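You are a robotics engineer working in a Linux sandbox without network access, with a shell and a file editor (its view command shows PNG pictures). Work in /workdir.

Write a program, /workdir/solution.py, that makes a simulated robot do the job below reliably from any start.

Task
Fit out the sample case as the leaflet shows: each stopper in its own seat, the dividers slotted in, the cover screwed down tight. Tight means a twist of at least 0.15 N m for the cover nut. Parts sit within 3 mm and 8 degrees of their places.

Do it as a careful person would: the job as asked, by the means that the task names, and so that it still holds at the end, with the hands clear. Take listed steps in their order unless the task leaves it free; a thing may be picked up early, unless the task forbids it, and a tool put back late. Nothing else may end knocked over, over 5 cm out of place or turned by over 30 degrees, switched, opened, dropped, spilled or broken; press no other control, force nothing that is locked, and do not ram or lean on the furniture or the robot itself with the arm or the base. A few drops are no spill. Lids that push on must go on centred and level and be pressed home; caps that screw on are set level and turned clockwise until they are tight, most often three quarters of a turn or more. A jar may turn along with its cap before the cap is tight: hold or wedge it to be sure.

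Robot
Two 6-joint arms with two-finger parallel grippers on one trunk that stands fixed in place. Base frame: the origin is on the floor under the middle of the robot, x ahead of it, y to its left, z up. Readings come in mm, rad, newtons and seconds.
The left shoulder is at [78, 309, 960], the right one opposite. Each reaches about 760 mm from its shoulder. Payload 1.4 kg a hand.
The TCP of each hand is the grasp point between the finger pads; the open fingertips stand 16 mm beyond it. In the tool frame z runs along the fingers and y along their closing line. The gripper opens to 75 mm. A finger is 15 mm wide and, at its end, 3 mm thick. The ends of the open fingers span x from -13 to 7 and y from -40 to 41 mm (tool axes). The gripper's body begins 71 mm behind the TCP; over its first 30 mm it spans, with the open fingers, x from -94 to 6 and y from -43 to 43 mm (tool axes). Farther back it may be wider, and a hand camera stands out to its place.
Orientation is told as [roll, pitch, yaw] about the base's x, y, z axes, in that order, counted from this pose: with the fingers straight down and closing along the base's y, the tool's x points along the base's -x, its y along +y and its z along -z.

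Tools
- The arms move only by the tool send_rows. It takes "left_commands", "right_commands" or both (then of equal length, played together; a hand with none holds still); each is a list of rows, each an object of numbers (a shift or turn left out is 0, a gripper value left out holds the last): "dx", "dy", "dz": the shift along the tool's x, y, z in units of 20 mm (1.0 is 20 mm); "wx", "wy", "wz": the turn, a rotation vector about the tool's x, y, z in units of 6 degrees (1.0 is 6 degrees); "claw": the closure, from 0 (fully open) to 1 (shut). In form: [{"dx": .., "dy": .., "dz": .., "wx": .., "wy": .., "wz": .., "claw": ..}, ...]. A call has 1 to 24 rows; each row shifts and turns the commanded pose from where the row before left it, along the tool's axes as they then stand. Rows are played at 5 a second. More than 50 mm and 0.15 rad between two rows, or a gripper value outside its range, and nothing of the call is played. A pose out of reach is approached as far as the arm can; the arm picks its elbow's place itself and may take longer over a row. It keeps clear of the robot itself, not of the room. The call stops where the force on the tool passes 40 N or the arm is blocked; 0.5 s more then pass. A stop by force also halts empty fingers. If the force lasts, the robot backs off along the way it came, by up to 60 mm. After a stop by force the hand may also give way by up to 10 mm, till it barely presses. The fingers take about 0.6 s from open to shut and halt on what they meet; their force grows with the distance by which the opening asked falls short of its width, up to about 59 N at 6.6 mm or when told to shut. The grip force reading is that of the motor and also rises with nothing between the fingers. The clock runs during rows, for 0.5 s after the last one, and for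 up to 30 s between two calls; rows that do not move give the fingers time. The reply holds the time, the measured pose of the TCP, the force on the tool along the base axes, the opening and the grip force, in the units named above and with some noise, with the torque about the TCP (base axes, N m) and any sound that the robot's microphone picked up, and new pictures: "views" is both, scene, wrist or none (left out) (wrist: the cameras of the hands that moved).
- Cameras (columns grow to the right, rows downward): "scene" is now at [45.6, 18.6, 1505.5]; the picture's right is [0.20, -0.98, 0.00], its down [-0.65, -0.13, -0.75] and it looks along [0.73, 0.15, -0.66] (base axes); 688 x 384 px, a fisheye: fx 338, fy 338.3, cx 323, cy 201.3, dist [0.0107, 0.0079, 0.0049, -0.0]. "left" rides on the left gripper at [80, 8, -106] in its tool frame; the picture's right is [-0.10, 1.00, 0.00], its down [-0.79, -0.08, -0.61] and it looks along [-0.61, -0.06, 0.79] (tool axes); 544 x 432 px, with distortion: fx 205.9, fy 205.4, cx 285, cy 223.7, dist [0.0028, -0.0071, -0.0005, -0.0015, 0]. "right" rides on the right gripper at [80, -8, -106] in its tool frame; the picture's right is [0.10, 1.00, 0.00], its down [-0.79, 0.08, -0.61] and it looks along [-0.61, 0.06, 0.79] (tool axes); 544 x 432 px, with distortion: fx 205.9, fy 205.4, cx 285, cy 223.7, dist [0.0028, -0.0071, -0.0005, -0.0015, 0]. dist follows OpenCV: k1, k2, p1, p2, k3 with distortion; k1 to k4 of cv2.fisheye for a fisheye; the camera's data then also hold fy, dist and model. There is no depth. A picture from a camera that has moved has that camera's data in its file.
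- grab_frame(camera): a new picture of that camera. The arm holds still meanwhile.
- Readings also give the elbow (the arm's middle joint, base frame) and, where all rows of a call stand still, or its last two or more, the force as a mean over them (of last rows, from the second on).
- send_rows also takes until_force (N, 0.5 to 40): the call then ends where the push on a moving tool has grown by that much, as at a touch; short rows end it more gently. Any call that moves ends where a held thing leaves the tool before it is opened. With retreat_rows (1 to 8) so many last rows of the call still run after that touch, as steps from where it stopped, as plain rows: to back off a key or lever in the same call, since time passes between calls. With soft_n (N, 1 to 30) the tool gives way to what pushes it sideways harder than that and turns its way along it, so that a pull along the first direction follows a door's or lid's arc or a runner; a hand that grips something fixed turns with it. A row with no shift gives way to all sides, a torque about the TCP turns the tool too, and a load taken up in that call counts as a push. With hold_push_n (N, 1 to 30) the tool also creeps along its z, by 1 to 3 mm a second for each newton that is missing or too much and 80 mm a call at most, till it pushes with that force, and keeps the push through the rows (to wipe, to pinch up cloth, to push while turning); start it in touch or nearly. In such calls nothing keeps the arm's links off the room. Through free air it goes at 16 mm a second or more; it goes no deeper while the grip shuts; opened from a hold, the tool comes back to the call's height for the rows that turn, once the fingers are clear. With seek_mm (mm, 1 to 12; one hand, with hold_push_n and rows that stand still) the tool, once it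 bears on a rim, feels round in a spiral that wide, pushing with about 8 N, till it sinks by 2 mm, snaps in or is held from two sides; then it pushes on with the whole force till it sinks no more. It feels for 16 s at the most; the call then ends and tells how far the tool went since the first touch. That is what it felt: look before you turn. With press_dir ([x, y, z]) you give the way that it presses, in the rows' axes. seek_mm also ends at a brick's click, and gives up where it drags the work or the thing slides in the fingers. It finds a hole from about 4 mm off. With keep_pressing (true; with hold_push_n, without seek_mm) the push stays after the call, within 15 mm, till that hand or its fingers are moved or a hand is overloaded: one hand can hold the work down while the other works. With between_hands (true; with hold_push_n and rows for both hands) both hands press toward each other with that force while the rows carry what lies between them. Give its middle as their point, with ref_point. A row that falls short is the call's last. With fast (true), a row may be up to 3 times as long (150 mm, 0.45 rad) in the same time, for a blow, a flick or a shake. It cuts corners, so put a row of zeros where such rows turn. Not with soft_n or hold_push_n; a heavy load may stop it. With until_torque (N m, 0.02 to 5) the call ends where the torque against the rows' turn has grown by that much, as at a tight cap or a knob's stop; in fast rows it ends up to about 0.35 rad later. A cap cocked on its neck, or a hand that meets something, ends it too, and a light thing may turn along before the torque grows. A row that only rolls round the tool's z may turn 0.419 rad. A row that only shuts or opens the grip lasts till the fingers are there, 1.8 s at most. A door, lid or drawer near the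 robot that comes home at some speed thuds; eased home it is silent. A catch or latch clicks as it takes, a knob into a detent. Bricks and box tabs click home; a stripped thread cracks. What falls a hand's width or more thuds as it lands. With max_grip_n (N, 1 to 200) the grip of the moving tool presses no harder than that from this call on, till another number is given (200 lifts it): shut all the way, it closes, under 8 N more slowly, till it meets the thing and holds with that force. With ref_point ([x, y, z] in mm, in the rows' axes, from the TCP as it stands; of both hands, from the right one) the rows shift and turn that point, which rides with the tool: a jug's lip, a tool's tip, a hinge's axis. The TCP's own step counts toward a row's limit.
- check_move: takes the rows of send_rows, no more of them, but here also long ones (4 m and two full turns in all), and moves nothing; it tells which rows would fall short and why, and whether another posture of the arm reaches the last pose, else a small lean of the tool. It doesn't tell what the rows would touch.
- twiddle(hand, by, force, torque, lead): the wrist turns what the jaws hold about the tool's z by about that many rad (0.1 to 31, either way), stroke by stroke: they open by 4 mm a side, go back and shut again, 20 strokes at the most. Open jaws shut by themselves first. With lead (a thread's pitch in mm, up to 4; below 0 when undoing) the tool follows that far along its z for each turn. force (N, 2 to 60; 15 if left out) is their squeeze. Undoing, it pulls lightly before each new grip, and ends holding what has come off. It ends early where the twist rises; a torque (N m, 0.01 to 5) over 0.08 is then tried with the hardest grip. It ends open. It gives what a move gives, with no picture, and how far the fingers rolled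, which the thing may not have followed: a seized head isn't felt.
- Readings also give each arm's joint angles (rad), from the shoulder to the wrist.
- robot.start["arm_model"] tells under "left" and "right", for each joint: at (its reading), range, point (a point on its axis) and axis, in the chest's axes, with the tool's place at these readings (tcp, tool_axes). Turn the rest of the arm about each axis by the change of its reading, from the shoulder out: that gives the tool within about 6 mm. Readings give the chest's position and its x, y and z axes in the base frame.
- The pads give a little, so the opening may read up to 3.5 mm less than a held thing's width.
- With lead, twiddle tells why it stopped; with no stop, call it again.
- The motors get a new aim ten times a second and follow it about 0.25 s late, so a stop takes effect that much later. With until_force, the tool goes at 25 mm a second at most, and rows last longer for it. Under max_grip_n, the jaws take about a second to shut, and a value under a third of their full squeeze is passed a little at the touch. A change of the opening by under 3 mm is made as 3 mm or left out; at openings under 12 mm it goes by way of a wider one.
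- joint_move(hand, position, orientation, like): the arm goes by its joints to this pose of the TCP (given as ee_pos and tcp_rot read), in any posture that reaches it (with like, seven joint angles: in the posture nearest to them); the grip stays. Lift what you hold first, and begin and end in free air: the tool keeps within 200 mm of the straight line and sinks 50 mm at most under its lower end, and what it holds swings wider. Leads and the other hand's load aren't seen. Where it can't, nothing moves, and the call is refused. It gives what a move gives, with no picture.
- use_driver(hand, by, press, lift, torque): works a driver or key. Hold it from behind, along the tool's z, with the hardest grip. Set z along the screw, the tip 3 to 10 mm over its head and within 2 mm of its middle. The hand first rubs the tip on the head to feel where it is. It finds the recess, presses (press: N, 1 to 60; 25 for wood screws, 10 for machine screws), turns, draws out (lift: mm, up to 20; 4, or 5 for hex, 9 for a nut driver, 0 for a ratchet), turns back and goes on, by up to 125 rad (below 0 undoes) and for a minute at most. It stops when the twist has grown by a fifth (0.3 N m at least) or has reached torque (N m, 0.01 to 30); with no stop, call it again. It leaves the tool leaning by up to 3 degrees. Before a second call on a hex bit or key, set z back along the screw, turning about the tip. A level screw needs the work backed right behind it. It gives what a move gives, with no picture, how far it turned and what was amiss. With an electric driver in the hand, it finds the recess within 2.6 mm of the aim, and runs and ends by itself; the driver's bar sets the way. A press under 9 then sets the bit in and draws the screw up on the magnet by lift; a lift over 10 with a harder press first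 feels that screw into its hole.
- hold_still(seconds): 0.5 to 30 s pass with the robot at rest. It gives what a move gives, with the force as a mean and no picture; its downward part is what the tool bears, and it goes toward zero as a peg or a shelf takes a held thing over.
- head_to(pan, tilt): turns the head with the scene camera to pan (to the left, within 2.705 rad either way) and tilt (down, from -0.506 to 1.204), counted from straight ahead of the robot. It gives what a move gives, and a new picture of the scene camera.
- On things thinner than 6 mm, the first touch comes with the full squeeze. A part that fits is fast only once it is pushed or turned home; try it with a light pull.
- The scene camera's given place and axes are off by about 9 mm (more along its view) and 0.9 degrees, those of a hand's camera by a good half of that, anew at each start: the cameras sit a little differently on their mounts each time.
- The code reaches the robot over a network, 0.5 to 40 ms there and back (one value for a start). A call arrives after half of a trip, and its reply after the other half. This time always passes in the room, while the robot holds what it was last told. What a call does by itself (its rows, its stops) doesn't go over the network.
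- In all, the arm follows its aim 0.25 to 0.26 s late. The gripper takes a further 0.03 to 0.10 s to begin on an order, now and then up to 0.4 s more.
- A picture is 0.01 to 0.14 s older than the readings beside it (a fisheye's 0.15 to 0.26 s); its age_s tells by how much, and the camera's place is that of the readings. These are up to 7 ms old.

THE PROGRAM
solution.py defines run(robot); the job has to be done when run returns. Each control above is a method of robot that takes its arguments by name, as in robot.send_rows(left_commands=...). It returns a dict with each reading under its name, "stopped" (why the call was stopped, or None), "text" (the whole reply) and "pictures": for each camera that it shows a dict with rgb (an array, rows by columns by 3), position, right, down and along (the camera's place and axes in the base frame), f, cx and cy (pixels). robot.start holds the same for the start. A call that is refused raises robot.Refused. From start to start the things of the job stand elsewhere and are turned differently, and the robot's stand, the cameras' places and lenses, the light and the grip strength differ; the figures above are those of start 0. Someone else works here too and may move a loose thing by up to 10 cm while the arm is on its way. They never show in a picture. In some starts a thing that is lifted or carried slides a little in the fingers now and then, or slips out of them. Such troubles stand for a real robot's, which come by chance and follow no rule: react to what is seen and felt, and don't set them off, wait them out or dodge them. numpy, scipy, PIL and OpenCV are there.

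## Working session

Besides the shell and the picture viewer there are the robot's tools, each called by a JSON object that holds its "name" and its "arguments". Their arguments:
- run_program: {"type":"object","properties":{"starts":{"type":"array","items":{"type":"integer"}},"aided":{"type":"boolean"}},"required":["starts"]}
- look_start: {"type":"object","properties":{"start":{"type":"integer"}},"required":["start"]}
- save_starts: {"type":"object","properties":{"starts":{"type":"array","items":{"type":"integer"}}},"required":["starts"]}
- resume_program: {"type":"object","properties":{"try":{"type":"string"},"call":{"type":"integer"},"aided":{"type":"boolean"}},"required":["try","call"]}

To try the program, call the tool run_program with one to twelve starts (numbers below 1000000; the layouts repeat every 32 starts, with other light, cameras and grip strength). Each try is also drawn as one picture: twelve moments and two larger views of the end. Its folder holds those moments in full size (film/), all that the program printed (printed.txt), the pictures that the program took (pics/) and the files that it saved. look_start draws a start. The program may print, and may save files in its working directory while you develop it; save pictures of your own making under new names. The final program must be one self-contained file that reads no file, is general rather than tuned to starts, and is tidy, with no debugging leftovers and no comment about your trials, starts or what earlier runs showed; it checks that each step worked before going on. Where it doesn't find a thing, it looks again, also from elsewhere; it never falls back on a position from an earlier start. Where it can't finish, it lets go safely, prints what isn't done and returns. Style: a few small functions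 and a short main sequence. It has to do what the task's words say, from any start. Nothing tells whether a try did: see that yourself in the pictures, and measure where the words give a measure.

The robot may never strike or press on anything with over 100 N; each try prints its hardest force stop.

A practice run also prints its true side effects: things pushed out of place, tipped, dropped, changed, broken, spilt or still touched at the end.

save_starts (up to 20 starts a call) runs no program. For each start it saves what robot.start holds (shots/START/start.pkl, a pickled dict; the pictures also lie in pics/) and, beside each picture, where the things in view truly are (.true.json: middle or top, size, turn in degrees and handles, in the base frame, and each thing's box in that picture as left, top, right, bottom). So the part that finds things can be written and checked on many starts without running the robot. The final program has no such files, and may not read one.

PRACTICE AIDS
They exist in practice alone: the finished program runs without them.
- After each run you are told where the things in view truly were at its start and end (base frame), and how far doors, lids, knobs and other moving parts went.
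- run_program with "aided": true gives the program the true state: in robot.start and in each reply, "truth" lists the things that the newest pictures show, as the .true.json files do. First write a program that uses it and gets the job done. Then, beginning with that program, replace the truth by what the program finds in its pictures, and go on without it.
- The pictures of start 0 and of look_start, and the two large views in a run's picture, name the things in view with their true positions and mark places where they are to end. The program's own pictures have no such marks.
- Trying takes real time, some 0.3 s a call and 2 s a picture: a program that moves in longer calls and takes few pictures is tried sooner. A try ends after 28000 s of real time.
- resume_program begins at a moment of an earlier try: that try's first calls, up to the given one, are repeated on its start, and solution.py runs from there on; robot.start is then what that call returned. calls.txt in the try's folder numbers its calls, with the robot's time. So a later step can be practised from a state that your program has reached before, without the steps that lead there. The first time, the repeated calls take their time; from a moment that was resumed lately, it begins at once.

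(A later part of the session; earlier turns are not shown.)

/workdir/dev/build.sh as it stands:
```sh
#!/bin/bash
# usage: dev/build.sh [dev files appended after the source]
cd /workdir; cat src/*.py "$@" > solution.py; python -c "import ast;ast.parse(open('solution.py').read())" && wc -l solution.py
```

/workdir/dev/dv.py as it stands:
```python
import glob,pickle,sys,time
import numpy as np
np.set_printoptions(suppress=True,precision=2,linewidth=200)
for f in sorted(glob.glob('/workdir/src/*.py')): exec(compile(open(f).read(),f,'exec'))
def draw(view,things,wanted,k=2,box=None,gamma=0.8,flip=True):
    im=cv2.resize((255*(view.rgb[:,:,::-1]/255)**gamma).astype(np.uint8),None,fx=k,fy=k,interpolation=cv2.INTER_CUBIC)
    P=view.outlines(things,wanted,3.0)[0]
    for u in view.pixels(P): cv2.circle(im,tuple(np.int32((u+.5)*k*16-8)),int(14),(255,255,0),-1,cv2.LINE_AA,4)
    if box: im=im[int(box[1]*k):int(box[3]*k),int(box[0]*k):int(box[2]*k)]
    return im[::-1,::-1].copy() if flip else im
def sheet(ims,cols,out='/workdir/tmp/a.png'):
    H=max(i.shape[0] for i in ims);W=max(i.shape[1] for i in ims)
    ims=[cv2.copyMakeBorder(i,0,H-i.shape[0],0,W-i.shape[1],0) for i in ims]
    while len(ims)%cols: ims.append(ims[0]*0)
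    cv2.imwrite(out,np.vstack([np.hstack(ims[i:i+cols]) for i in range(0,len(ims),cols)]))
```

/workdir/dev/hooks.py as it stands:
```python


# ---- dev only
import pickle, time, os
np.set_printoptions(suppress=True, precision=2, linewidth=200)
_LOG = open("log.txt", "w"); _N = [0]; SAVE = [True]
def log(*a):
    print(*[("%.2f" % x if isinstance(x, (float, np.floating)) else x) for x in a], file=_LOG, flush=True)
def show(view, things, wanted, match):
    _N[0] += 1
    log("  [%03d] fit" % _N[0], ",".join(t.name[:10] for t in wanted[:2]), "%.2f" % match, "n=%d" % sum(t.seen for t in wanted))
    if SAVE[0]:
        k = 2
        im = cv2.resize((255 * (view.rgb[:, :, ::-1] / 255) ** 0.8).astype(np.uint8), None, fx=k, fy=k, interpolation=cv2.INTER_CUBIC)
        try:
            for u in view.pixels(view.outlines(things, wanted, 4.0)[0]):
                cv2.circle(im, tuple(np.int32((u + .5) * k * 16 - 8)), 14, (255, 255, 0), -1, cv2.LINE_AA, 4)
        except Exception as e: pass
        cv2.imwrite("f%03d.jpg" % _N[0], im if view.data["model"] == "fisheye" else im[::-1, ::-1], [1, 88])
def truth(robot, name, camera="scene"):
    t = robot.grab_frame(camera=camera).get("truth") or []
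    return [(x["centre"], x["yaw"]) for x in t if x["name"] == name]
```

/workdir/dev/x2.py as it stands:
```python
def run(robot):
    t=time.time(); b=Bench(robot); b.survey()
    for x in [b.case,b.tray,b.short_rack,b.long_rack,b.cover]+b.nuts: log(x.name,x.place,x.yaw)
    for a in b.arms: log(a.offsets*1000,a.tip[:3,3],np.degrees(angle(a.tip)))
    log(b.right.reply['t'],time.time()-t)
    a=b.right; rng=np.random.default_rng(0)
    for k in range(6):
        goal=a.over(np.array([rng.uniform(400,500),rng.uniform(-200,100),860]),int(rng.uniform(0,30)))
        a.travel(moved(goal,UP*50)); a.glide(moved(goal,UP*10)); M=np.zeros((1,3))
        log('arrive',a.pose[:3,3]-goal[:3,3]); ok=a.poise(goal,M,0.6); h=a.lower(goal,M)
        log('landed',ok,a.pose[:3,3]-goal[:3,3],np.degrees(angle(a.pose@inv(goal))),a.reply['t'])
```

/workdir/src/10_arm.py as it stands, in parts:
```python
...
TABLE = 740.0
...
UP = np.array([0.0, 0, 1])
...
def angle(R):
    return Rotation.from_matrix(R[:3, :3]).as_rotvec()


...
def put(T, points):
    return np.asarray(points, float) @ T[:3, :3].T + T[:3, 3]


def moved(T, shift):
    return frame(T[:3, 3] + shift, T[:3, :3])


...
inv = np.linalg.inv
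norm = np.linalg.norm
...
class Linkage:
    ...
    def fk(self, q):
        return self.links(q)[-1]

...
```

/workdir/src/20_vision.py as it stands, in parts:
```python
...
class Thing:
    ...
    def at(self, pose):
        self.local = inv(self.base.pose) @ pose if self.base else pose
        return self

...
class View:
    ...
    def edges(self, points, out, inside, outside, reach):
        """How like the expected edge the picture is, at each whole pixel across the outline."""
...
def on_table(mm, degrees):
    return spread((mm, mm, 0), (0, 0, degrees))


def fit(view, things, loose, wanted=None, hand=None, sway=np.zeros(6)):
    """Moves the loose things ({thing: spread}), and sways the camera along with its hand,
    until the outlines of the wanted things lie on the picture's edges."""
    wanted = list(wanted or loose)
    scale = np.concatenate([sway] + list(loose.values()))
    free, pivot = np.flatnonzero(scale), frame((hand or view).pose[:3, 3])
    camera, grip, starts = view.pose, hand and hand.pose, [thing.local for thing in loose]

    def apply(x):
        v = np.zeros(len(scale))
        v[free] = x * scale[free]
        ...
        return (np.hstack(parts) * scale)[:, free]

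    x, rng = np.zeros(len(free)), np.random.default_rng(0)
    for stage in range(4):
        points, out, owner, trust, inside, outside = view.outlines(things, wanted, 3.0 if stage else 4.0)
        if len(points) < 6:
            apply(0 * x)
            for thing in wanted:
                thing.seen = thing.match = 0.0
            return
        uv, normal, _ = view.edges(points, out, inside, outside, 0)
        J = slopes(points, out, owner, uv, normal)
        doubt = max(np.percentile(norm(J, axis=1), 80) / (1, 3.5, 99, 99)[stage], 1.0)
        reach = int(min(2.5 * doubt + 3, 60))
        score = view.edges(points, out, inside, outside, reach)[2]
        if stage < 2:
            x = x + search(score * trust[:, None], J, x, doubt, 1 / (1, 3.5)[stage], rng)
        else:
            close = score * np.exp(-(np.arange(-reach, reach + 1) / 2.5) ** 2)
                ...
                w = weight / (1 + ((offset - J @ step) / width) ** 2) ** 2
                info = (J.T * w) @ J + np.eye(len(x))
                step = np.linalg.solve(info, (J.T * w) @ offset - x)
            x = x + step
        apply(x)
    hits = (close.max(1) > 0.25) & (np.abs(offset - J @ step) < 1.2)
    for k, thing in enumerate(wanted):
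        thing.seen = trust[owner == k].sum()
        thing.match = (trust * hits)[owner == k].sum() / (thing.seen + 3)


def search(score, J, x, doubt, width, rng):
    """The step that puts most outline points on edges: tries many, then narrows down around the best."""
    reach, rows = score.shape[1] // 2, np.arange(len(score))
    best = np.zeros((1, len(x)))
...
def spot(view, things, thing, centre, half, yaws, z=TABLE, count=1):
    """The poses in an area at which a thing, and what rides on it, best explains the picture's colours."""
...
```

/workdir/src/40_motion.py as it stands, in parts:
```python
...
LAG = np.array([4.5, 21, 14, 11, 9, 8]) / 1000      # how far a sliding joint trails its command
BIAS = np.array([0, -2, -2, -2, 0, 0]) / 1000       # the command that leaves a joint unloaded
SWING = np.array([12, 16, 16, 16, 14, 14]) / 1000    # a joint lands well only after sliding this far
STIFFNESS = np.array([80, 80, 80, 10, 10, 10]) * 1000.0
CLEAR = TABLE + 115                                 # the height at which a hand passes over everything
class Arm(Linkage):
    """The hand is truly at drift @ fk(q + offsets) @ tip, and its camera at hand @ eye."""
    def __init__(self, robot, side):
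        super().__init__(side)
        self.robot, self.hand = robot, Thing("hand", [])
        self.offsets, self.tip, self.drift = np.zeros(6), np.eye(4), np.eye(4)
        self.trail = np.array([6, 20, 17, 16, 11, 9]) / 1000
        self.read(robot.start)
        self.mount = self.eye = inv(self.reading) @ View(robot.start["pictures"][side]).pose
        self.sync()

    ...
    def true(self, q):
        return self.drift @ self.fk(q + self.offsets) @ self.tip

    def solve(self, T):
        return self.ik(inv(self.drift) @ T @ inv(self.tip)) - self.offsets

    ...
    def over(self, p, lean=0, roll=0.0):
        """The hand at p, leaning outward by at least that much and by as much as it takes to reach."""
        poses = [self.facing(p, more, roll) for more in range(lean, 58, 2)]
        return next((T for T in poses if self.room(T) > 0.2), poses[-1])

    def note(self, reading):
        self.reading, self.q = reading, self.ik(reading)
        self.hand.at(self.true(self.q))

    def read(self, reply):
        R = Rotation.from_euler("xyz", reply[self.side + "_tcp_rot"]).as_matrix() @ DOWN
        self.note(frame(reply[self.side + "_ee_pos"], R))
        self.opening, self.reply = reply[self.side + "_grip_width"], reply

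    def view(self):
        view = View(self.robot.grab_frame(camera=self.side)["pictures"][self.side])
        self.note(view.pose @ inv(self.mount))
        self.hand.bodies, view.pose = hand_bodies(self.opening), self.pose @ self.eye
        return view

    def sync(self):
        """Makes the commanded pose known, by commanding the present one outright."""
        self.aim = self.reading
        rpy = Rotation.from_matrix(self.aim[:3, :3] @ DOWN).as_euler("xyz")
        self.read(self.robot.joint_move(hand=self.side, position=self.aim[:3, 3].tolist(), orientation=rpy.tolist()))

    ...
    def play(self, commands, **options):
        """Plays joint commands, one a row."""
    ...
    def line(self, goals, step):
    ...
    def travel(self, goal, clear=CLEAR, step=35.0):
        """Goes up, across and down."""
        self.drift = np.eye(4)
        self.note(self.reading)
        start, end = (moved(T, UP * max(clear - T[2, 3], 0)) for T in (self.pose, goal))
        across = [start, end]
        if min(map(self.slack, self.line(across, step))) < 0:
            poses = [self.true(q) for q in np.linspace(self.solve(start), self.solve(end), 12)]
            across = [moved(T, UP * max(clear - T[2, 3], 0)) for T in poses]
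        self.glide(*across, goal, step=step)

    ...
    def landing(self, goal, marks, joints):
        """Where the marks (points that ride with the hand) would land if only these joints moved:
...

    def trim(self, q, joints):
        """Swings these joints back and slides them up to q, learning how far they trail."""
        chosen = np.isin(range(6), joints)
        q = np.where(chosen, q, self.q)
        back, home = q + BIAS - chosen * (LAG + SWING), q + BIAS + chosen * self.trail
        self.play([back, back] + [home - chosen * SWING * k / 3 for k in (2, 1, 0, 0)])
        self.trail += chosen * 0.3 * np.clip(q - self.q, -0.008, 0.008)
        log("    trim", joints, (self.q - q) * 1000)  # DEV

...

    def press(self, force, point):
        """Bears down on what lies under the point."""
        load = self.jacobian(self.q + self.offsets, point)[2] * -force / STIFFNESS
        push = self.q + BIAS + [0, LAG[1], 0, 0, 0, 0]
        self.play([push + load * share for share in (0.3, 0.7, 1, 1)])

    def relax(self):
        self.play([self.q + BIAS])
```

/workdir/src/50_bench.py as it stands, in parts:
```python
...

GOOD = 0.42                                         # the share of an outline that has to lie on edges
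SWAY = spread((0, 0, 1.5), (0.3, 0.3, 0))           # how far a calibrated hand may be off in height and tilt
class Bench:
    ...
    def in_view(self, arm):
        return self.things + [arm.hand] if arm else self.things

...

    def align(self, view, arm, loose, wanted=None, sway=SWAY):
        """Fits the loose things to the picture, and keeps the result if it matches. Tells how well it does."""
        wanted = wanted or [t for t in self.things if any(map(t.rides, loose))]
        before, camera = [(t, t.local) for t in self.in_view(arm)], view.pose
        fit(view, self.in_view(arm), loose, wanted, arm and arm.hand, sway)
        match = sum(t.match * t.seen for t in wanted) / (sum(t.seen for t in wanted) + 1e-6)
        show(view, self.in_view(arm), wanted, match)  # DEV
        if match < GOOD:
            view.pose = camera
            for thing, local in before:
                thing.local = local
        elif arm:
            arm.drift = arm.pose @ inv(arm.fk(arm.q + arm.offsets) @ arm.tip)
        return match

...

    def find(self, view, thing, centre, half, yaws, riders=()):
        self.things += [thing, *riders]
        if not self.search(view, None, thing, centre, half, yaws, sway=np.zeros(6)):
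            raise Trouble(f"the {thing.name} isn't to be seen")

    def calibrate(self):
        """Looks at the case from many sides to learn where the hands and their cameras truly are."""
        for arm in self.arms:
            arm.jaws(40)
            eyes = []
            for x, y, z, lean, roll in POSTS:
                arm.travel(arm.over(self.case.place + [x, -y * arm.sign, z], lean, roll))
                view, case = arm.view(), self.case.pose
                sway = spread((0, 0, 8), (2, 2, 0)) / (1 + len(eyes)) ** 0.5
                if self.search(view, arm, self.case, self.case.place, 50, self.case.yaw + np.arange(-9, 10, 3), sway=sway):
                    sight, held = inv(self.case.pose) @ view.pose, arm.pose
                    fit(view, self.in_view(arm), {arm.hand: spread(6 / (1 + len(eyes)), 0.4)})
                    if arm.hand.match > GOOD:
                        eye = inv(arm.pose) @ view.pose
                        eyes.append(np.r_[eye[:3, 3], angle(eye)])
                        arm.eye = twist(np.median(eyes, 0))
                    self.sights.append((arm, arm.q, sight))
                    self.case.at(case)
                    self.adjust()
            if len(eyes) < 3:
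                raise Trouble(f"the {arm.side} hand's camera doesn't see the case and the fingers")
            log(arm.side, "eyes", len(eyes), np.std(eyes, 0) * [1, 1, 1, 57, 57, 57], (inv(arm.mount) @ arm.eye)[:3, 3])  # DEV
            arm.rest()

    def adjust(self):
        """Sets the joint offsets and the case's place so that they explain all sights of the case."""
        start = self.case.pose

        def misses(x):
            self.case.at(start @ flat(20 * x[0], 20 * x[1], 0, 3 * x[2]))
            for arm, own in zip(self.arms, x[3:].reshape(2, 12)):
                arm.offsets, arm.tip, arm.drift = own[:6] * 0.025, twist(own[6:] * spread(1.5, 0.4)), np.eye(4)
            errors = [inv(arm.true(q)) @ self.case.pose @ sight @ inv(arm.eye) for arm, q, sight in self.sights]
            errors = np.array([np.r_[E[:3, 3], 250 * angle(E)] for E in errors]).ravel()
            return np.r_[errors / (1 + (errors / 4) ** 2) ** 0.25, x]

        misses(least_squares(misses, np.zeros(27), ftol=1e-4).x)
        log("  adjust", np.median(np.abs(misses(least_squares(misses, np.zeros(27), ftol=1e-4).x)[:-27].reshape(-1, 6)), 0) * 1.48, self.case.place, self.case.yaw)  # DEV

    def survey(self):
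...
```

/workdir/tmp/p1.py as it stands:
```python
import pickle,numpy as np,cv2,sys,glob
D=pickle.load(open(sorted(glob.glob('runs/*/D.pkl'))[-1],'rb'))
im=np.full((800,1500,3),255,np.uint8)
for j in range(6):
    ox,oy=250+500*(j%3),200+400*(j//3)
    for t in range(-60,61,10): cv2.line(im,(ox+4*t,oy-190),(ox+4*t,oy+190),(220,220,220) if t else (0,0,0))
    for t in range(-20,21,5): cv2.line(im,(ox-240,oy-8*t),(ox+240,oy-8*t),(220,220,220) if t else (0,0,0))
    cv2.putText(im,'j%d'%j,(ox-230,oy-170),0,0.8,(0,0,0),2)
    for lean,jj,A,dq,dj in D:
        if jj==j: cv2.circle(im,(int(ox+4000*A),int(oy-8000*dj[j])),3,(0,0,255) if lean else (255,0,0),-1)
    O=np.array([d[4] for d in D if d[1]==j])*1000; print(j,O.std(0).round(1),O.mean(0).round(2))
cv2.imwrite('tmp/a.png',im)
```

View /workdir/tmp/a.png

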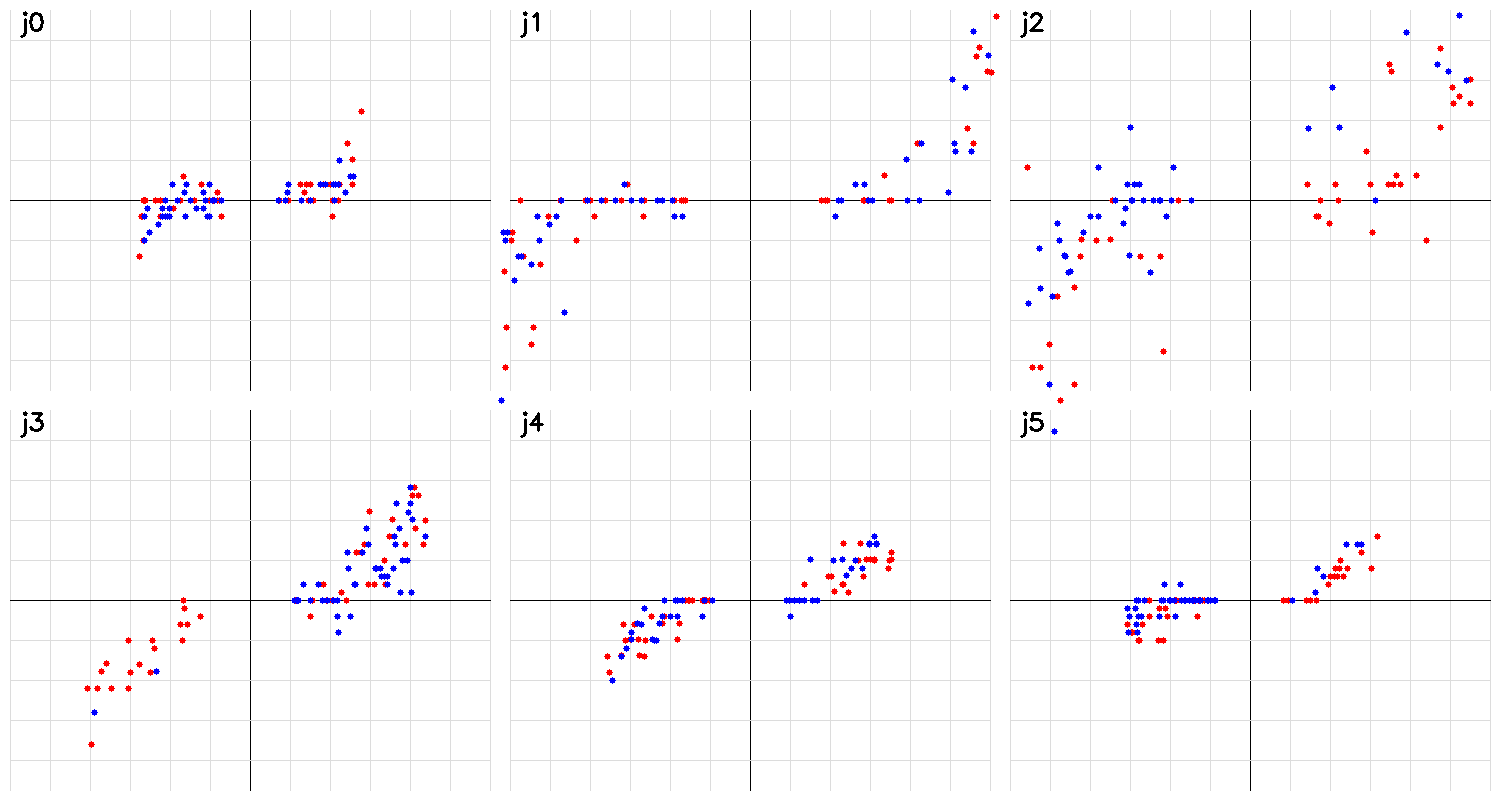

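```bash
cd /workdir; cat > tmp/p2.py <<'E'
import pickle,numpy as np,glob
np.set_printoptions(suppress=True,precision=1,linewidth=220)
D=pickle.load(open(sorted(glob.glob('runs/*/D.pkl'))[-1],'rb'))
for lean in (25,0):
  for j in (4,5):
    d=[x for x in D if x[0]==lean and x[1]==j]
    for k in (0,2,3): print(lean,j,'J',k,' '.join('%d'%round(x[4][k]*1000) for x in d))
    for k in (3,): print(lean,j,'q',k,' '.join('%.0f'%(x[3][k]*1000) for x in d))
d=[x for x in D if x[0]==25 and x[1]==2]
print(' '.join('%d:%d/%d'%(x[2]*1000,round(x[4][2]*1000),round(x[3][2]*1000)) for x in d))
d=[x for x in D if x[0]==25 and x[1]==3]
print(' '.join('%d:%d/%d'%(x[2]*1000,round(x[4][3]*1000),round(x[3][3]*1000)) for x in d))
E
python tmp/p2.py
```

```text
25 4 J 0 0 -1 -2 0 2 0 0 1 0 0 0 0 0 0 0 2 -2 0 0 0 -1 1 0 0 0 -1 0 0 0 0 0 1 0 0 0 0 0 0 0 2 -2 0 -1 0
25 4 J 2 0 0 0 0 0 0 0 0 0 0 0 0 0 0 0 0 0 2 -2 0 0 0 0 0 0 0 0 0 0 0 0 0 0 0 0 0 0 0 0 0 0 0 0 0
25 4 J 3 -1 0 0 0 0 0 0 0 0 0 0 0 0 0 0 0 0 0 0 0 0 0 0 0 0 0 0 0 0 0 0 0 0 0 0 0 0 0 0 0 0 0 0 0
25 4 q 3 1 0 -1 0 0 0 -0 -0 0 0 0 -0 0 -0 -0 0 -0 0 -0 0 -0 1 -0 0 -0 -0 0 0 -1 -0 -0 0 -0 1 0 0 -0 -0 0 -0 0 -0 -0 -0
25 5 J 0 0 1 -1 1 0 0 0 0 0 0 0 0 -1 0 0 0 0 0 0 0 0 -2 2 1 0 0 0 0 0 -1 1 0 0 -1 0 0 0 1 0 0 0 0 0 0
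25 5 J 2 0 0 0 0 0 0 0 0 0 0 0 0 0 0 0 0 0 0 0 0 0 0 0 0 0 0 0 0 0 0 0 0 0 0 0 0 0 0 0 0 0 0 0 0
25 5 J 3 0 0 0 0 0 0 0 0 0 0 0 0 0 0 0 0 0 0 0 0 0 0 0 0 0 0 0 0 0 0 0 0 0 0 0 0 0 0 0 0 0 0 0 0
25 5 q 3 -0 -0 0 1 0 -0 0 0 -0 0 0 -0 0 -1 0 0 0 -0 0 -0 -0 0 0 -0 0 0 0 -0 0 -0 -0 -0 0 0 -0 0 1 -4 3 0 -0 0 -0 0
0 4 J 0 1 0 0 -1 1 0 0 0 -1 0 0 1 0 -1 0 0 0 -2 2 1 0 -1 1 0 -1 1 0 -1 1 0 0 0 0 0 0 0 0 0 0 0 -1 1 0 0
0 4 J 2 0 0 0 0 0 0 5 3 0 0 0 2 2 0 0 0 0 1 0 0 0 0 0 0 0 2 0 2 0 0 0 2 1 2 0 2 7 7 2 0 0 0 0 5
0 4 J 3 -5 0 0 -2 0 0 -1 -4 0 0 -2 -1 -4 0 0 -2 -1 -6 -1 -2 0 0 0 0 0 0 -4 -1 0 -2 0 -2 -3 -2 -2 -3 -6 -3 -2 0 -2 -3 -4 -7
0 4 q 3 -4 0 0 -3 1 -1 -2 -4 0 0 1 -4 -1 -0 0 -2 -3 -4 -3 -3 1 -2 -0 1 0 0 -2 -1 0 -4 -0 -1 -4 -3 0 -4 -5 -5 -1 -1 -0 -3 -5 -8
0 5 J 0 0 -1 1 0 0 0 0 0 0 0 -1 -2 0 2 0 0 1 0 -1 1 0 0 0 0 0 0 0 0 0 0 0 0 0 0 0 -1 0 0 1 -1 0 0 0 0
0 5 J 2 2 0 3 7 0 0 7 2 0 0 3 7 2 4 0 0 1 0 0 0 0 0 9 4 1 0 0 0 2 0 2 0 0 -2 2 -2 0 0 2 1 2 0 0 0
0 5 J 3 -7 -5 -5 -3 0 0 -6 -5 0 -2 -5 -7 -2 -5 -2 -1 -7 0 0 -4 0 -2 -8 -4 -2 0 0 0 -1 -2 0 0 0 0 0 0 0 0 -2 -2 0 0 0 0
0 5 q 3 -5 -6 -3 -3 -1 0 -5 -4 0 -4 -5 -4 -4 -3 -5 -1 -6 0 1 -4 -0 -2 -8 -4 -0 -0 0 0 -3 -3 0 0 -0 -0 0 -0 3 -3 0 -3 -0 -0 2 0
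-50:-18/-18 19:-3/-4 44:-5/-4 30:-4/-4 37:2/3 22:0/0 35:2/1 55:12/11 14:2/2 55:15/17 -27:-7/-7 -42:-5/-4 -38:-5/-9 -54:-21/-22 34:17/21 21:2/-1 16:-2/0 17:0/0 50:14/15 -52:-21/-22 52:13/12 17:-2/-1 50:26/24 -34:-5/-5 -42:-7/-5 -43:-11/-13 35:16/17 -17:0/-2 -22:-7/-6 34:2/2 -21:-19/-18 47:19/19 -48:-12/-14 41:3/8 16:-2/-5 30:2/4 -55:4/3 -34:0/-2 50:12/13 -43:-23/-21 47:9/6 -47:-25/-23 29:6/5 36:3/2
-24:-5/-5 35:10/8 -15:-3/-2 -38:-11/-11 38:7/9 43:7/6 -27:-8/-11 41:14/15 -39:-18/-17 20:0/2 29:11/6 -23:-6/-4 26:6/4 -24:-9/-9 15:-2/0 33:5/4 40:13/15 -12:-2/-4 -29:-9/-6 28:7/6 43:10/13 -16:0/0 -35:-8/-10 -30:-5/-5 34:8/7 -17:-3/-4 29:2/5 -40:-11/-14 33:2/2 -16:-5/-3 22:1/-1 42:13/11 27:6/11 -16:-1/-4 -37:-9/-9 18:2/3 11:0/0 -34:-11/-11 31:2/2 19:0/0 24:0/0 41:9/8 -30:-11/-10 15:0/0
```

```bash
cd /workdir; cat > dev/x4.py <<'E'
def run(robot):
    a=Arm(robot,'right'); rng=np.random.default_rng(0); D=[]
    J=lambda: np.array(a.reply['right_joint angles'])[[0,1,3,4,5,6]]
    top=np.array([22,48,40,32,28,26])/1000
    for p,lean in (([480,-100,860.],25),([450,-150,860.],0)):
        a.travel(a.over(np.array(p),lean)); a.relax(); a.relax(); q0=a.q.copy()
        for j in range(6):
            for k in range(36):
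                s=np.sign(q0[j]-a.q[j]+rng.normal()*0.004); A=s*rng.uniform(0.35,1.0)*top[j]
                e=np.eye(6)[j]; q,jq=a.q.copy(),J(); base=q+BIAS
                a.play([base+A*e,base+A*e,base])
                D.append((lean,j,A,a.q-q,J()-jq))
    pickle.dump(D,open('D.pkl','wb'))
E
dev/build.sh dev/hooks.py dev/x4.py
```

```text
864 solution.py
```

{"name": "run_program", "arguments": {"starts": [5], "aided": true}}

```text
start 5: the program ran to its end; ended at 497 s after 439 calls; force stops 0; side effects: none; picture: runs/015_start5/film.png
truly, at the start (base frame, mm): sample case middle [601.0, 17.0, 770.0], turned -88.0 degrees; long wine cork middle [480.0, -358.0, 760.0], turned -94.0 degrees; natural wine cork middle [491.0, -206.0, 760.0], turned -94.0 degrees; fat sparkling cork middle [476.0, -409.0, 763.0], turned -94.0 degrees; dark granule cork middle [487.0, -257.0, 759.0], turned -94.0 degrees; short wine cork middle [484.0, -308.0, 759.0], turned -94.0 degrees; plastic-top stopper middle [555.0, -313.0, 764.0], turned -94.0 degrees; wood-top stopper middle [548.0, -415.0, 765.0], turned -94.0 degrees; jar bung middle [563.0, -211.0, 760.0], turned -94.0 degrees; metal-top stopper middle [559.0, -262.0, 764.0], turned -94.0 degrees; tapered flask cork middle [552.0, -364.0, 764.0], turned -94.0 degrees; long divider middle [740.0, 25.0, 766.0], turned -98.0 degrees; short divider middle [670.0, -311.0, 766.0], turned -57.0 degrees; short divider middle [701.0, -291.0, 766.0], turned -57.0 degrees; short divider middle [731.0, -272.0, 766.0], turned -57.0 degrees; short divider middle [761.0, -252.0, 766.0], turned -57.0 degrees
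truly, at the end (base frame, mm): sample case middle [601.0, 17.0, 770.0], turned -88.0 degrees; long wine cork middle [480.0, -358.0, 760.0], turned -94.0 degrees; natural wine cork middle [491.0, -206.0, 760.0], turned -94.0 degrees; fat sparkling cork middle [476.0, -409.0, 763.0], turned -94.0 degrees; dark granule cork middle [487.0, -257.0, 759.0], turned -94.0 degrees; short wine cork middle [484.0, -308.0, 759.0], turned -94.0 degrees; plastic-top stopper middle [555.0, -313.0, 764.0], turned -94.0 degrees; wood-top stopper middle [548.0, -415.0, 765.0], turned -94.0 degrees; jar bung middle [563.0, -211.0, 760.0], turned -94.0 degrees; metal-top stopper middle [559.0, -262.0, 764.0], turned -94.0 degrees; tapered flask cork middle [552.0, -364.0, 764.0], turned -94.0 degrees; long divider middle [740.0, 25.0, 766.0], turned -98.0 degrees; short divider middle [670.0, -311.0, 766.0], turned -57.0 degrees; short divider middle [701.0, -291.0, 766.0], turned -57.0 degrees; short divider middle [731.0, -272.0, 766.0], turned -57.0 degrees; short divider middle [761.0, -252.0, 766.0], turned -57.0 degrees
```

```bash
cd /workdir; python tmp/p1.py
```

```text
0 [3.9 0.  0.8 0.5 0.6 0.9] [-0.04  0.   -0.03 -0.03  0.06  0.03]
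1 [1.1 9.9 0.9 1.1 0.9 0.2] [-0.06 -0.13  0.13 -0.29 -0.06 -0.03]
2 [ 1.2  1.  10.1  1.2  0.9  0.3] [ 0.   -0.01 -0.18 -0.49  0.    0.  ]
3 [1.1 0.4 0.9 7.5 0.9 0. ] [-0.03  0.03  0.06  0.81  0.    0.  ]
4 [1.4 0.  0.5 1.2 6.1 0. ] [-0.03  0.    0.06 -0.24  0.22  0.  ]
5 [1.  0.  0.  0.  0.5 5.1] [0.03 0.   0.   0.   0.04 0.1 ]
```

View /workdir/tmp/a.png

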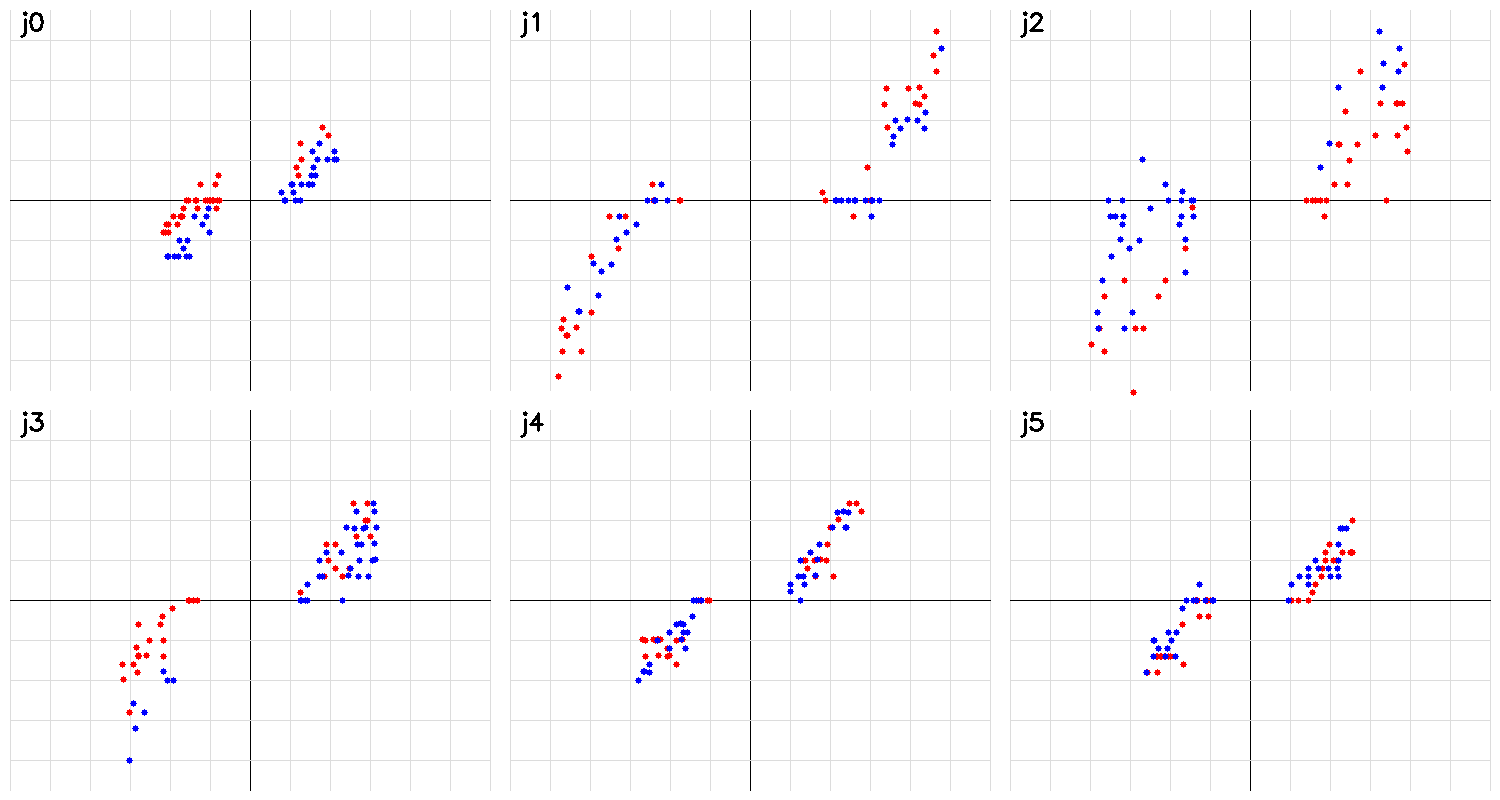

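```bash
cd /workdir; cat > tmp/p3.py <<'E'
import pickle,numpy as np,cv2,sys,glob
D=pickle.load(open(sorted(glob.glob('runs/*/D.pkl'))[-1],'rb'))
im=np.full((600,1500,3),255,np.uint8)
for r,lean in enumerate((25,0)):
  for c,j in enumerate((1,2,3)):
    ox,oy=250+500*c,150+300*r; pos=0
    for t in range(-30,31,10): cv2.line(im,(ox+8*t,oy-140),(ox+8*t,oy+140),(220,220,220))
    for t in range(-40,41,10): cv2.line(im,(ox-240,oy-3*t),(ox+240,oy-3*t),(220,220,220) if t else (0,0,0))
    for l,jj,A,dq,dj in D:
        if l==lean and jj==j:
            s=dj[j]*1000; A*=1000
            cv2.line(im,(int(ox+8*pos),int(oy-3*A)),(int(ox+8*(pos+s)),int(oy-3*(A-s))),(200,200,255))
            cv2.circle(im,(int(ox+8*(pos+s)),int(oy-3*(A-s))),3,(0,0,255) if abs(s)>1.5 else (255,0,0),-1); pos+=s
cv2.imwrite('tmp/a.png',im)
E
python tmp/p3.py
```

```text
(no output)
```

View /workdir/tmp/a.png

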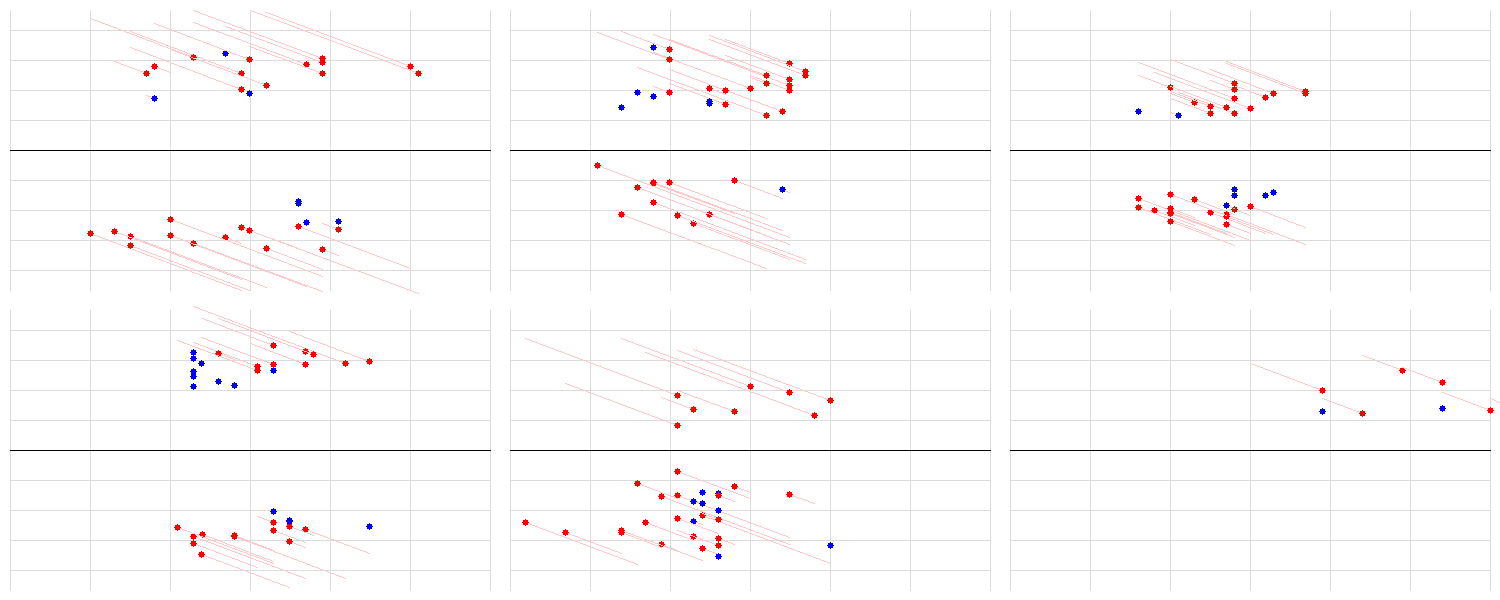

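```bash
cd /workdir; python - <<'E'
p='src/40_motion.py'; s=open(p).read()
s=s.replace('''SWING = np.array([12, 16, 16, 16, 14, 14]) / 1000    # a joint lands well only after sliding this far
''','''STICK = np.array([10, 27, 17, 13, 10, 12]) / 1000   # the short pulse that just makes a joint slip
''')
s=s.replace('''        self.trail = np.array([6, 20, 17, 16, 11, 9]) / 1000
''','''        self.stick = np.array([STICK, STICK])
''')
s=s.replace('''        self.note(view.pose @ inv(self.mount))
''','')
s=s.replace('''        self.mount = self.eye = inv''','''        self.eye = inv''')
a=s.index('    def trim('); b=s.index('    def press(')
s=s[:a]+'''    def nudge(self, change):
        """Moves joints a little by a short pulse, and learns how much of it their friction takes."""
        start, way, size = self.q, np.sign(change), np.abs(change)
        side = (way > 0).astype(int), range(6)
        pulse = start + BIAS + way * (self.stick[side] + size + np.minimum(size * [0.6, 0, 0.2, 0.6, 0.6, 0.6], 0.007))
        self.play([pulse, pulse, start + BIAS + change])
        short = way * np.clip(start + change - self.q, -0.006, 0.006)
        self.stick[side] = np.clip(self.stick[side] + 0.5 * short, 0.4 * STICK, 2 * STICK)
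        log("    nudge", change * 1000, (self.q - start) * 1000)  # DEV

    def height(self, goal, marks):
        return (put(self.pose, marks) - put(goal, marks))[:, 2].mean()

    def poise(self, goal, marks, within, above=0.0, tilt=1.2):
        """Sets the hand that far above the goal, such that lowering the shoulder alone lands the marks on it."""
        play = 1.2 + 0.25 * above
        levers = np.array([500, 500, 500, 240, 170, 44 + norm(marks, axis=1).max()])
        for _ in range(16):
            _, miss, lean = self.landing(goal, marks, [1])
            log("   poise %.2f %.2f h %.1f" % (miss, lean, self.height(goal, marks)))  # DEV
            if miss < within and lean < 1.5 * tilt and abs(self.height(goal, marks) - above) < play:
                return True
            q, miss, lean = self.landing(goal, marks, [1, 3, 4, 5])
            if miss > 0.6 * within or lean > tilt:
                q = self.solve(goal)
            change = q - self.q - [0, above / norm(goal[:2, 3] - self.base[:2]), 0, 0, 0, 0]
            self.nudge(change * (np.abs(change) * levers > [0.7, 0.7 * play, 2, 0.4 * within, 0.3 * within, 0.3 * within]))
        return False

    def lower(self, goal, marks, beyond=0.0):
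        """Lowers the shoulder alone to that far beyond the goal. Tells how high above the goal the marks stay."""
        q, start = self.landing(moved(goal, -beyond * UP), marks, [1])[0], self.q
        steps = int(abs(q[1] - start[1]) / 0.008) + 1
        way = np.sign(q - start) * (LAG + STICK) / 2
        self.play([start + (q - start) * min(k / steps, 1) + way + BIAS for k in range(1, steps + 2)])
        return self.height(goal, marks)

'''+s[b:]
s=s.replace('''        self.drift = np.eye(4)
        self.note(self.reading)
        start, end''','''        self.drift = np.eye(4)
        self.sync()
        start, end''')
open(p,'w').write(s)

p='src/20_vision.py'; s=open(p).read()
s=s.replace('''    until the outlines of the wanted things lie on the picture's edges."""''','''    until the outlines of the wanted things lie on the picture's edges. Tells what share of them does."""''')
s=s.replace('''                thing.seen = thing.match = 0.0
            return
''','''                thing.seen = thing.match = 0.0
            return 0.0
''')
s=s.replace('''        thing.match = (trust * hits)[owner == k].sum() / (thing.seen + 3)
''','''        thing.match = (trust * hits)[owner == k].sum() / (thing.seen + 3)
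    telling = np.abs(J) / np.abs(J).max(0).clip(1e-9) * trust[:, None]
    weakest = ((hits @ telling + 0.5) / (telling.sum(0) + 1)).min()
    log("      m %.2f w %.2f" % (hits @ trust / (trust.sum() + 3), weakest))  # DEV
    return (hits @ trust / (trust.sum() + 3) + weakest) / 2
''')
open(p,'w').write(s)

p='src/50_bench.py'; s=open(p).read()
a=s.index('    def align('); b=s.index('    def find(')
s=s[:a]+'''    def align(self, view, arm, loose, wanted=None, sway=SWAY, starts=(None,), widths=(1, 3)):
        """Fits the loose things to the picture, from several starts and ever more widely until it matches well.
        Keeps the best fit, if it is good enough."""
        things = self.in_view(arm)
        wanted = wanted or [t for t in self.things if any(map(t.rides, loose))]
        state = lambda: (view.pose, [(t.local, t.seen, t.match) for t in things])

        def restore(camera, rest):
            view.pose = camera
            for thing, (thing.local, thing.seen, thing.match) in zip(things, rest):
                pass

        before = state()
        best, kept = GOOD, None
        for start, width in product(starts, widths):
            restore(*before)
            if start is not None:
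                next(iter(loose)).at(start)
            match = fit(view, things, {t: s * width for t, s in loose.items()}, wanted, arm and arm.hand, sway)
            show(view, things, wanted, match)  # DEV
            if match > best:
                best, kept = match, state()
            if match > FINE:
                break
        restore(*kept or before)
        if arm:
            arm.drift = arm.pose @ inv(arm.fk(arm.q + arm.offsets) @ arm.tip)
        return bool(kept)

    def search(self, view, arm, thing, centre, half, yaws, z=TABLE, sway=SWAY):
        """Looks for a thing in an area of a picture."""
        poses = [pose for _, pose in spot(view, self.in_view(arm), thing, centre, half, yaws, z, count=3)]
        return self.align(view, arm, {thing: on_table(4, 2)}, sway=sway, starts=poses)

'''+s[b:]
s=s.replace('''GOOD = 0.42                                         # the share of an outline that has to lie on edges''','''GOOD, FINE = 0.42, 0.62                             # how well an outline has to match, and how well it should''')
s=s.replace(''', (inv(arm.mount) @ arm.eye)[:3, 3])  # DEV''',''')  # DEV''')
s=s.replace('''        log("  adjust", np.median(np.abs(misses(least_squares(misses, np.zeros(27), ftol=1e-4).x)[:-27].reshape(-1, 6)), 0) * 1.48, self.case.place, self.case.yaw)  # DEV
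''','''        if len(self.sights) % 8 == 0: log("  adjust", np.array([np.r_[E[:3, 3], 250 * angle(E)] for E in [inv(arm.true(q)) @ self.case.pose @ sight @ inv(arm.eye) for arm, q, sight in self.sights]]).std(0), self.case.place, self.case.yaw)  # DEV
''')
open(p,'w').write(s)
E
cat >> dev/dv.py <<'E'
def log(*a): pass
def show(*a): pass
E
sed -i 's/rng.uniform(-200,100)/rng.uniform(-200,20)/; s/int(rng.uniform(0,30))/int(rng.uniform(10,30))/; s/ok=a.poise(goal,M,0.6); h=a.lower(goal,M)/ok=a.poise(goal,M,0.6,4); h=a.lower(goal,M)/; s/range(6):/range(8):/' dev/x2.py; sed -i "s/    a=b.right; rng/    pickle.dump([(a.side,q,s,a.eye) for a,q,s in b.sights],open('sights.pkl','wb'))\n    a=b.right; rng/" dev/x2.py; dev/build.sh dev/hooks.py dev/x2.py
```

```text
881 solution.py
```

{"name": "run_program", "arguments": {"starts": [0], "aided": true}}

```text
start 0: the program crashed; ended at 150 s after 103 calls; force stops 0; side effects: none; picture: runs/016_start0/film.png
truly, at the start (base frame, mm): sample case middle [582.0, 12.0, 770.0], turned -90.0 degrees; long wine cork middle [457.0, -399.0, 760.0], turned -95.0 degrees; natural wine cork middle [470.0, -246.0, 760.0], turned -95.0 degrees; fat sparkling cork middle [452.0, -450.0, 763.0], turned -95.0 degrees; dark granule cork middle [465.0, -297.0, 759.0], turned -95.0 degrees; short wine cork middle [461.0, -348.0, 759.0], turned -95.0 degrees; plastic-top stopper middle [533.0, -354.0, 764.0], turned -95.0 degrees; wood-top stopper middle [524.0, -456.0, 765.0], turned -95.0 degrees; jar bung middle [542.0, -253.0, 760.0], turned -95.0 degrees; metal-top stopper middle [537.0, -303.0, 764.0], turned -95.0 degrees; tapered flask cork middle [528.0, -405.0, 764.0], turned -95.0 degrees; long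 divider middle [705.0, -27.0, 766.0], turned -88.0 degrees; short divider middle [642.0, -307.0, 766.0], turned -118.0 degrees; short divider middle [673.0, -324.0, 766.0], turned -118.0 degrees; short divider middle [705.0, -341.0, 766.0], turned -118.0 degrees; short divider middle [737.0, -358.0, 766.0], turned -118.0 degrees
truly, at the end (base frame, mm): sample case middle [582.0, 12.0, 770.0], turned -90.0 degrees; long wine cork middle [457.0, -399.0, 760.0], turned -95.0 degrees; natural wine cork middle [470.0, -246.0, 760.0], turned -95.0 degrees; fat sparkling cork middle [452.0, -450.0, 763.0], turned -95.0 degrees; dark granule cork middle [465.0, -297.0, 759.0], turned -95.0 degrees; short wine cork middle [461.0, -348.0, 759.0], turned -95.0 degrees; plastic-top stopper middle [533.0, -354.0, 764.0], turned -95.0 degrees; wood-top stopper middle [524.0, -456.0, 765.0], turned -95.0 degrees; jar bung middle [542.0, -253.0, 760.0], turned -95.0 degrees; metal-top stopper middle [537.0, -303.0, 764.0], turned -95.0 degrees; tapered flask cork middle [528.0, -405.0, 764.0], turned -95.0 degrees; long divider middle [705.0, -27.0, 766.0], turned -88.0 degrees; short divider middle [642.0, -307.0, 766.0], turned -118.0 degrees; short divider middle [673.0, -324.0, 766.0], turned -118.0 degrees; short divider middle [705.0, -341.0, 766.0], turned -118.0 degrees; short divider middle [737.0, -358.0, 766.0], turned -118.0 degrees
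Traceback (most recent call last):
  File "solution.py", line 879, in run
    a.travel(moved(goal,UP*50)); a.glide(moved(goal,UP*10)); M=np.zeros((1,3))
    ~~~~~~~~^^^^^^^^^^^^^^^^^^^
  File "solution.py", line 652, in travel
    self.glide(*across, goal, step=step)
    ~~~~~~~~~~^^^^^^^^^^^^^^^^^^^^^^^^^^
  File "solution.py", line 640, in glide
    raise Trouble(f"the {self.side} arm can't reach {goals[-1][:3, 3].round()}")
<run_path>.Trouble: the right arm can't reach [494. -21. 910.]
```

```bash
cd /workdir; grep -v nudge runs/016_start0/log.txt | tr -s ' ' | cut -c1-130 | paste -sd'|' | sed 's/| poise/ ;/g; s/| \[/ [/g' | tr '|' '\n' | head -90
```

```text
 m 0.67 w 0.44 [001] fit case 0.56 n=214
 m 0.67 w 0.46 [002] fit case 0.56 n=214
 m 0.49 w 0.01 [003] fit case 0.25 n=215
 m 0.66 w 0.43 [004] fit case 0.55 n=214
 m 0.50 w 0.02 [005] fit case 0.26 n=215
 m 0.64 w 0.37 [006] fit case 0.51 n=215
 m 0.57 w 0.23 [007] fit case 0.40 n=305
 m 0.85 w 0.80 [008] fit case 0.82 n=320
 m 0.91 w 0.93
 m 0.57 w 0.29 [009] fit case 0.43 n=358
 m 0.84 w 0.80 [010] fit case 0.82 n=370
 m 0.92 w 0.94
 m 0.81 w 0.73 [011] fit case 0.77 n=293
 m 0.69 w 0.64
 m 0.66 w 0.38 [012] fit case 0.52 n=259
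 m 0.77 w 0.67 [013] fit case 0.72 n=268
 m 0.75 w 0.75
 m 0.84 w 0.78 [014] fit case 0.81 n=183
 m 0.74 w 0.71
 m 0.79 w 0.75 [015] fit case 0.77 n=210
 m 0.87 w 0.88
 m 0.75 w 0.65 [016] fit case 0.70 n=291
 m 0.74 w 0.68
 m 0.81 w 0.80 [017] fit case 0.80 n=313
 m 0.81 w 0.83
 adjust [0.57 1.25 0.72 0.81 0.77 0.6 ] [579.45 24.92 740. ] 0.32
left eyes 8 [0.11 0.09 0.17 0.07 0.04 0.02]
 m 0.77 w 0.60 [018] fit case 0.69 n=328
 m 0.93 w 0.95
 m 0.78 w 0.68 [019] fit case 0.73 n=384
 m 0.87 w 0.88
 m 0.65 w 0.52 [020] fit case 0.58 n=324
 m 0.63 w 0.52 [021] fit case 0.57 n=325
 m 0.43 w 0.01 [022] fit case 0.22 n=308
 m 0.63 w 0.51 [023] fit case 0.57 n=324
 m 0.47 w 0.18 [024] fit case 0.32 n=281
 m 0.48 w 0.16 [025] fit case 0.32 n=281
 m 0.66 w 0.67
 m 0.83 w 0.76 [026] fit case 0.79 n=287
 m 0.79 w 0.81
 m 0.84 w 0.80 [027] fit case 0.82 n=214
 m 0.80 w 0.79
 m 0.79 w 0.74 [028] fit case 0.77 n=216
 m 0.70 w 0.55
 m 0.62 w 0.02 [029] fit case 0.32 n=289
 m 0.61 w 0.01 [030] fit case 0.31 n=290
 m 0.76 w 0.63 [031] fit case 0.70 n=296
 m 0.77 w 0.72
 m 0.81 w 0.80 [032] fit case 0.81 n=318
 m 0.85 w 0.82
 adjust [1.37 1.63 0.71 0.96 0.64 0.75] [578.16 20.95 740. ] 0.36
right eyes 8 [0.12 0.11 0.18 0.05 0.07 0.04]
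 m 0.76 w 0.75 [033] fit case 0.75 n=216
 m 0.90 w 0.91 [034] fit tray,long wine 0.90 n=231
 m 0.65 w 0.61 [035] fit short rack,short divi 0.63 n=91
 m 0.73 w 0.68 [036] fit long rack,long divid 0.70 n=64
 m 0.92 w 0.89 [037] fit cover 0.91 n=120
 m 0.71 w 0.79 [038] fit cover nut 0.75 n=12
 m 0.71 w 0.83 [039] fit cover nut 0.77 n=12
 m 0.71 w 0.81 [040] fit cover nut 0.76 n=12
 m 0.71 w 0.81 [041] fit cover nut 0.76 n=12
case [578.16 20.95 740. ] 0.36
tray [ 497.19 -343.3 740. ] -4.21
short rack [ 686.52 -320.43 740. ] -28.40
long rack [698.35 -16.32 740. ] 3.83
cover [572.8 331.37 740. ] 74.90
cover nut [428.59 87.78 740. ] 0.00
cover nut [435.03 153.39 740. ] 0.01
cover nut [459.88 -28.01 740. ] -0.02
cover nut [470.88 -89.5 740. ] 0.02
[ 8.52 -1.54 11.48 18.36 69.25 -30.57] [ 0.63 0.05 -1.47] [-0.03 -0.12 0.13]
[ 23.6 -6.94 18.44 -22.64 23.29 -9.95] [ 1.1 -0.25 -1.76] [ 0.05 -0.29 -0.03]
107.60 74.07
arrive [-1.58 2.1 9.57] ; 3.85 1.15 h 9.6 ; 3.16 1.15 h 5.2 ; 1.15 1.16 h 4.9 ; 2.62 0.23 h -0.5 ; 1.96 1.22 h 4.9 ; 0.18 0.88 h 5.2
landed True [-0.16 -0.74 -1.32] [ 0.69 -0.35 -0.18] 120.80
arrive [-0.32 0.16 7.99] ; 2.00 1.47 h 8.0 ; 0.57 1.05 h 0.4 ; 1.28 1.33 h 0.9 ; 0.94 1.21 h 3.3 ; 0.65 1.09 h 3.3 ; 0.76 1.11 h 3.4 ; 0.64 1.13 h 3.4 ; 1.36 0.96 h 3.5 ; 0.64 1.03 h 3.6 ; 0.35 1.10 h 3.3
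landed True [-0.33 0.05 -0.15] [-0.66 0.95 -0.03] 136.10
arrive [ 0.44 1.82 11.41] ; 1.62 1.18 h 11.4 ; 0.61 0.99 h 2.1 ; 2.28 1.54 h 1.9 ; 1.75 0.84 h 4.1 ; 1.68 0.37 h 0.8 ; 1.63 0.35 h 3.9 ; 0.94 0.23 h 3.7 ; 0.17 0.26 h 3.6
landed True [0.38 0.37 3.15] [-0.02 -0.45 -0.02] 148.80
```

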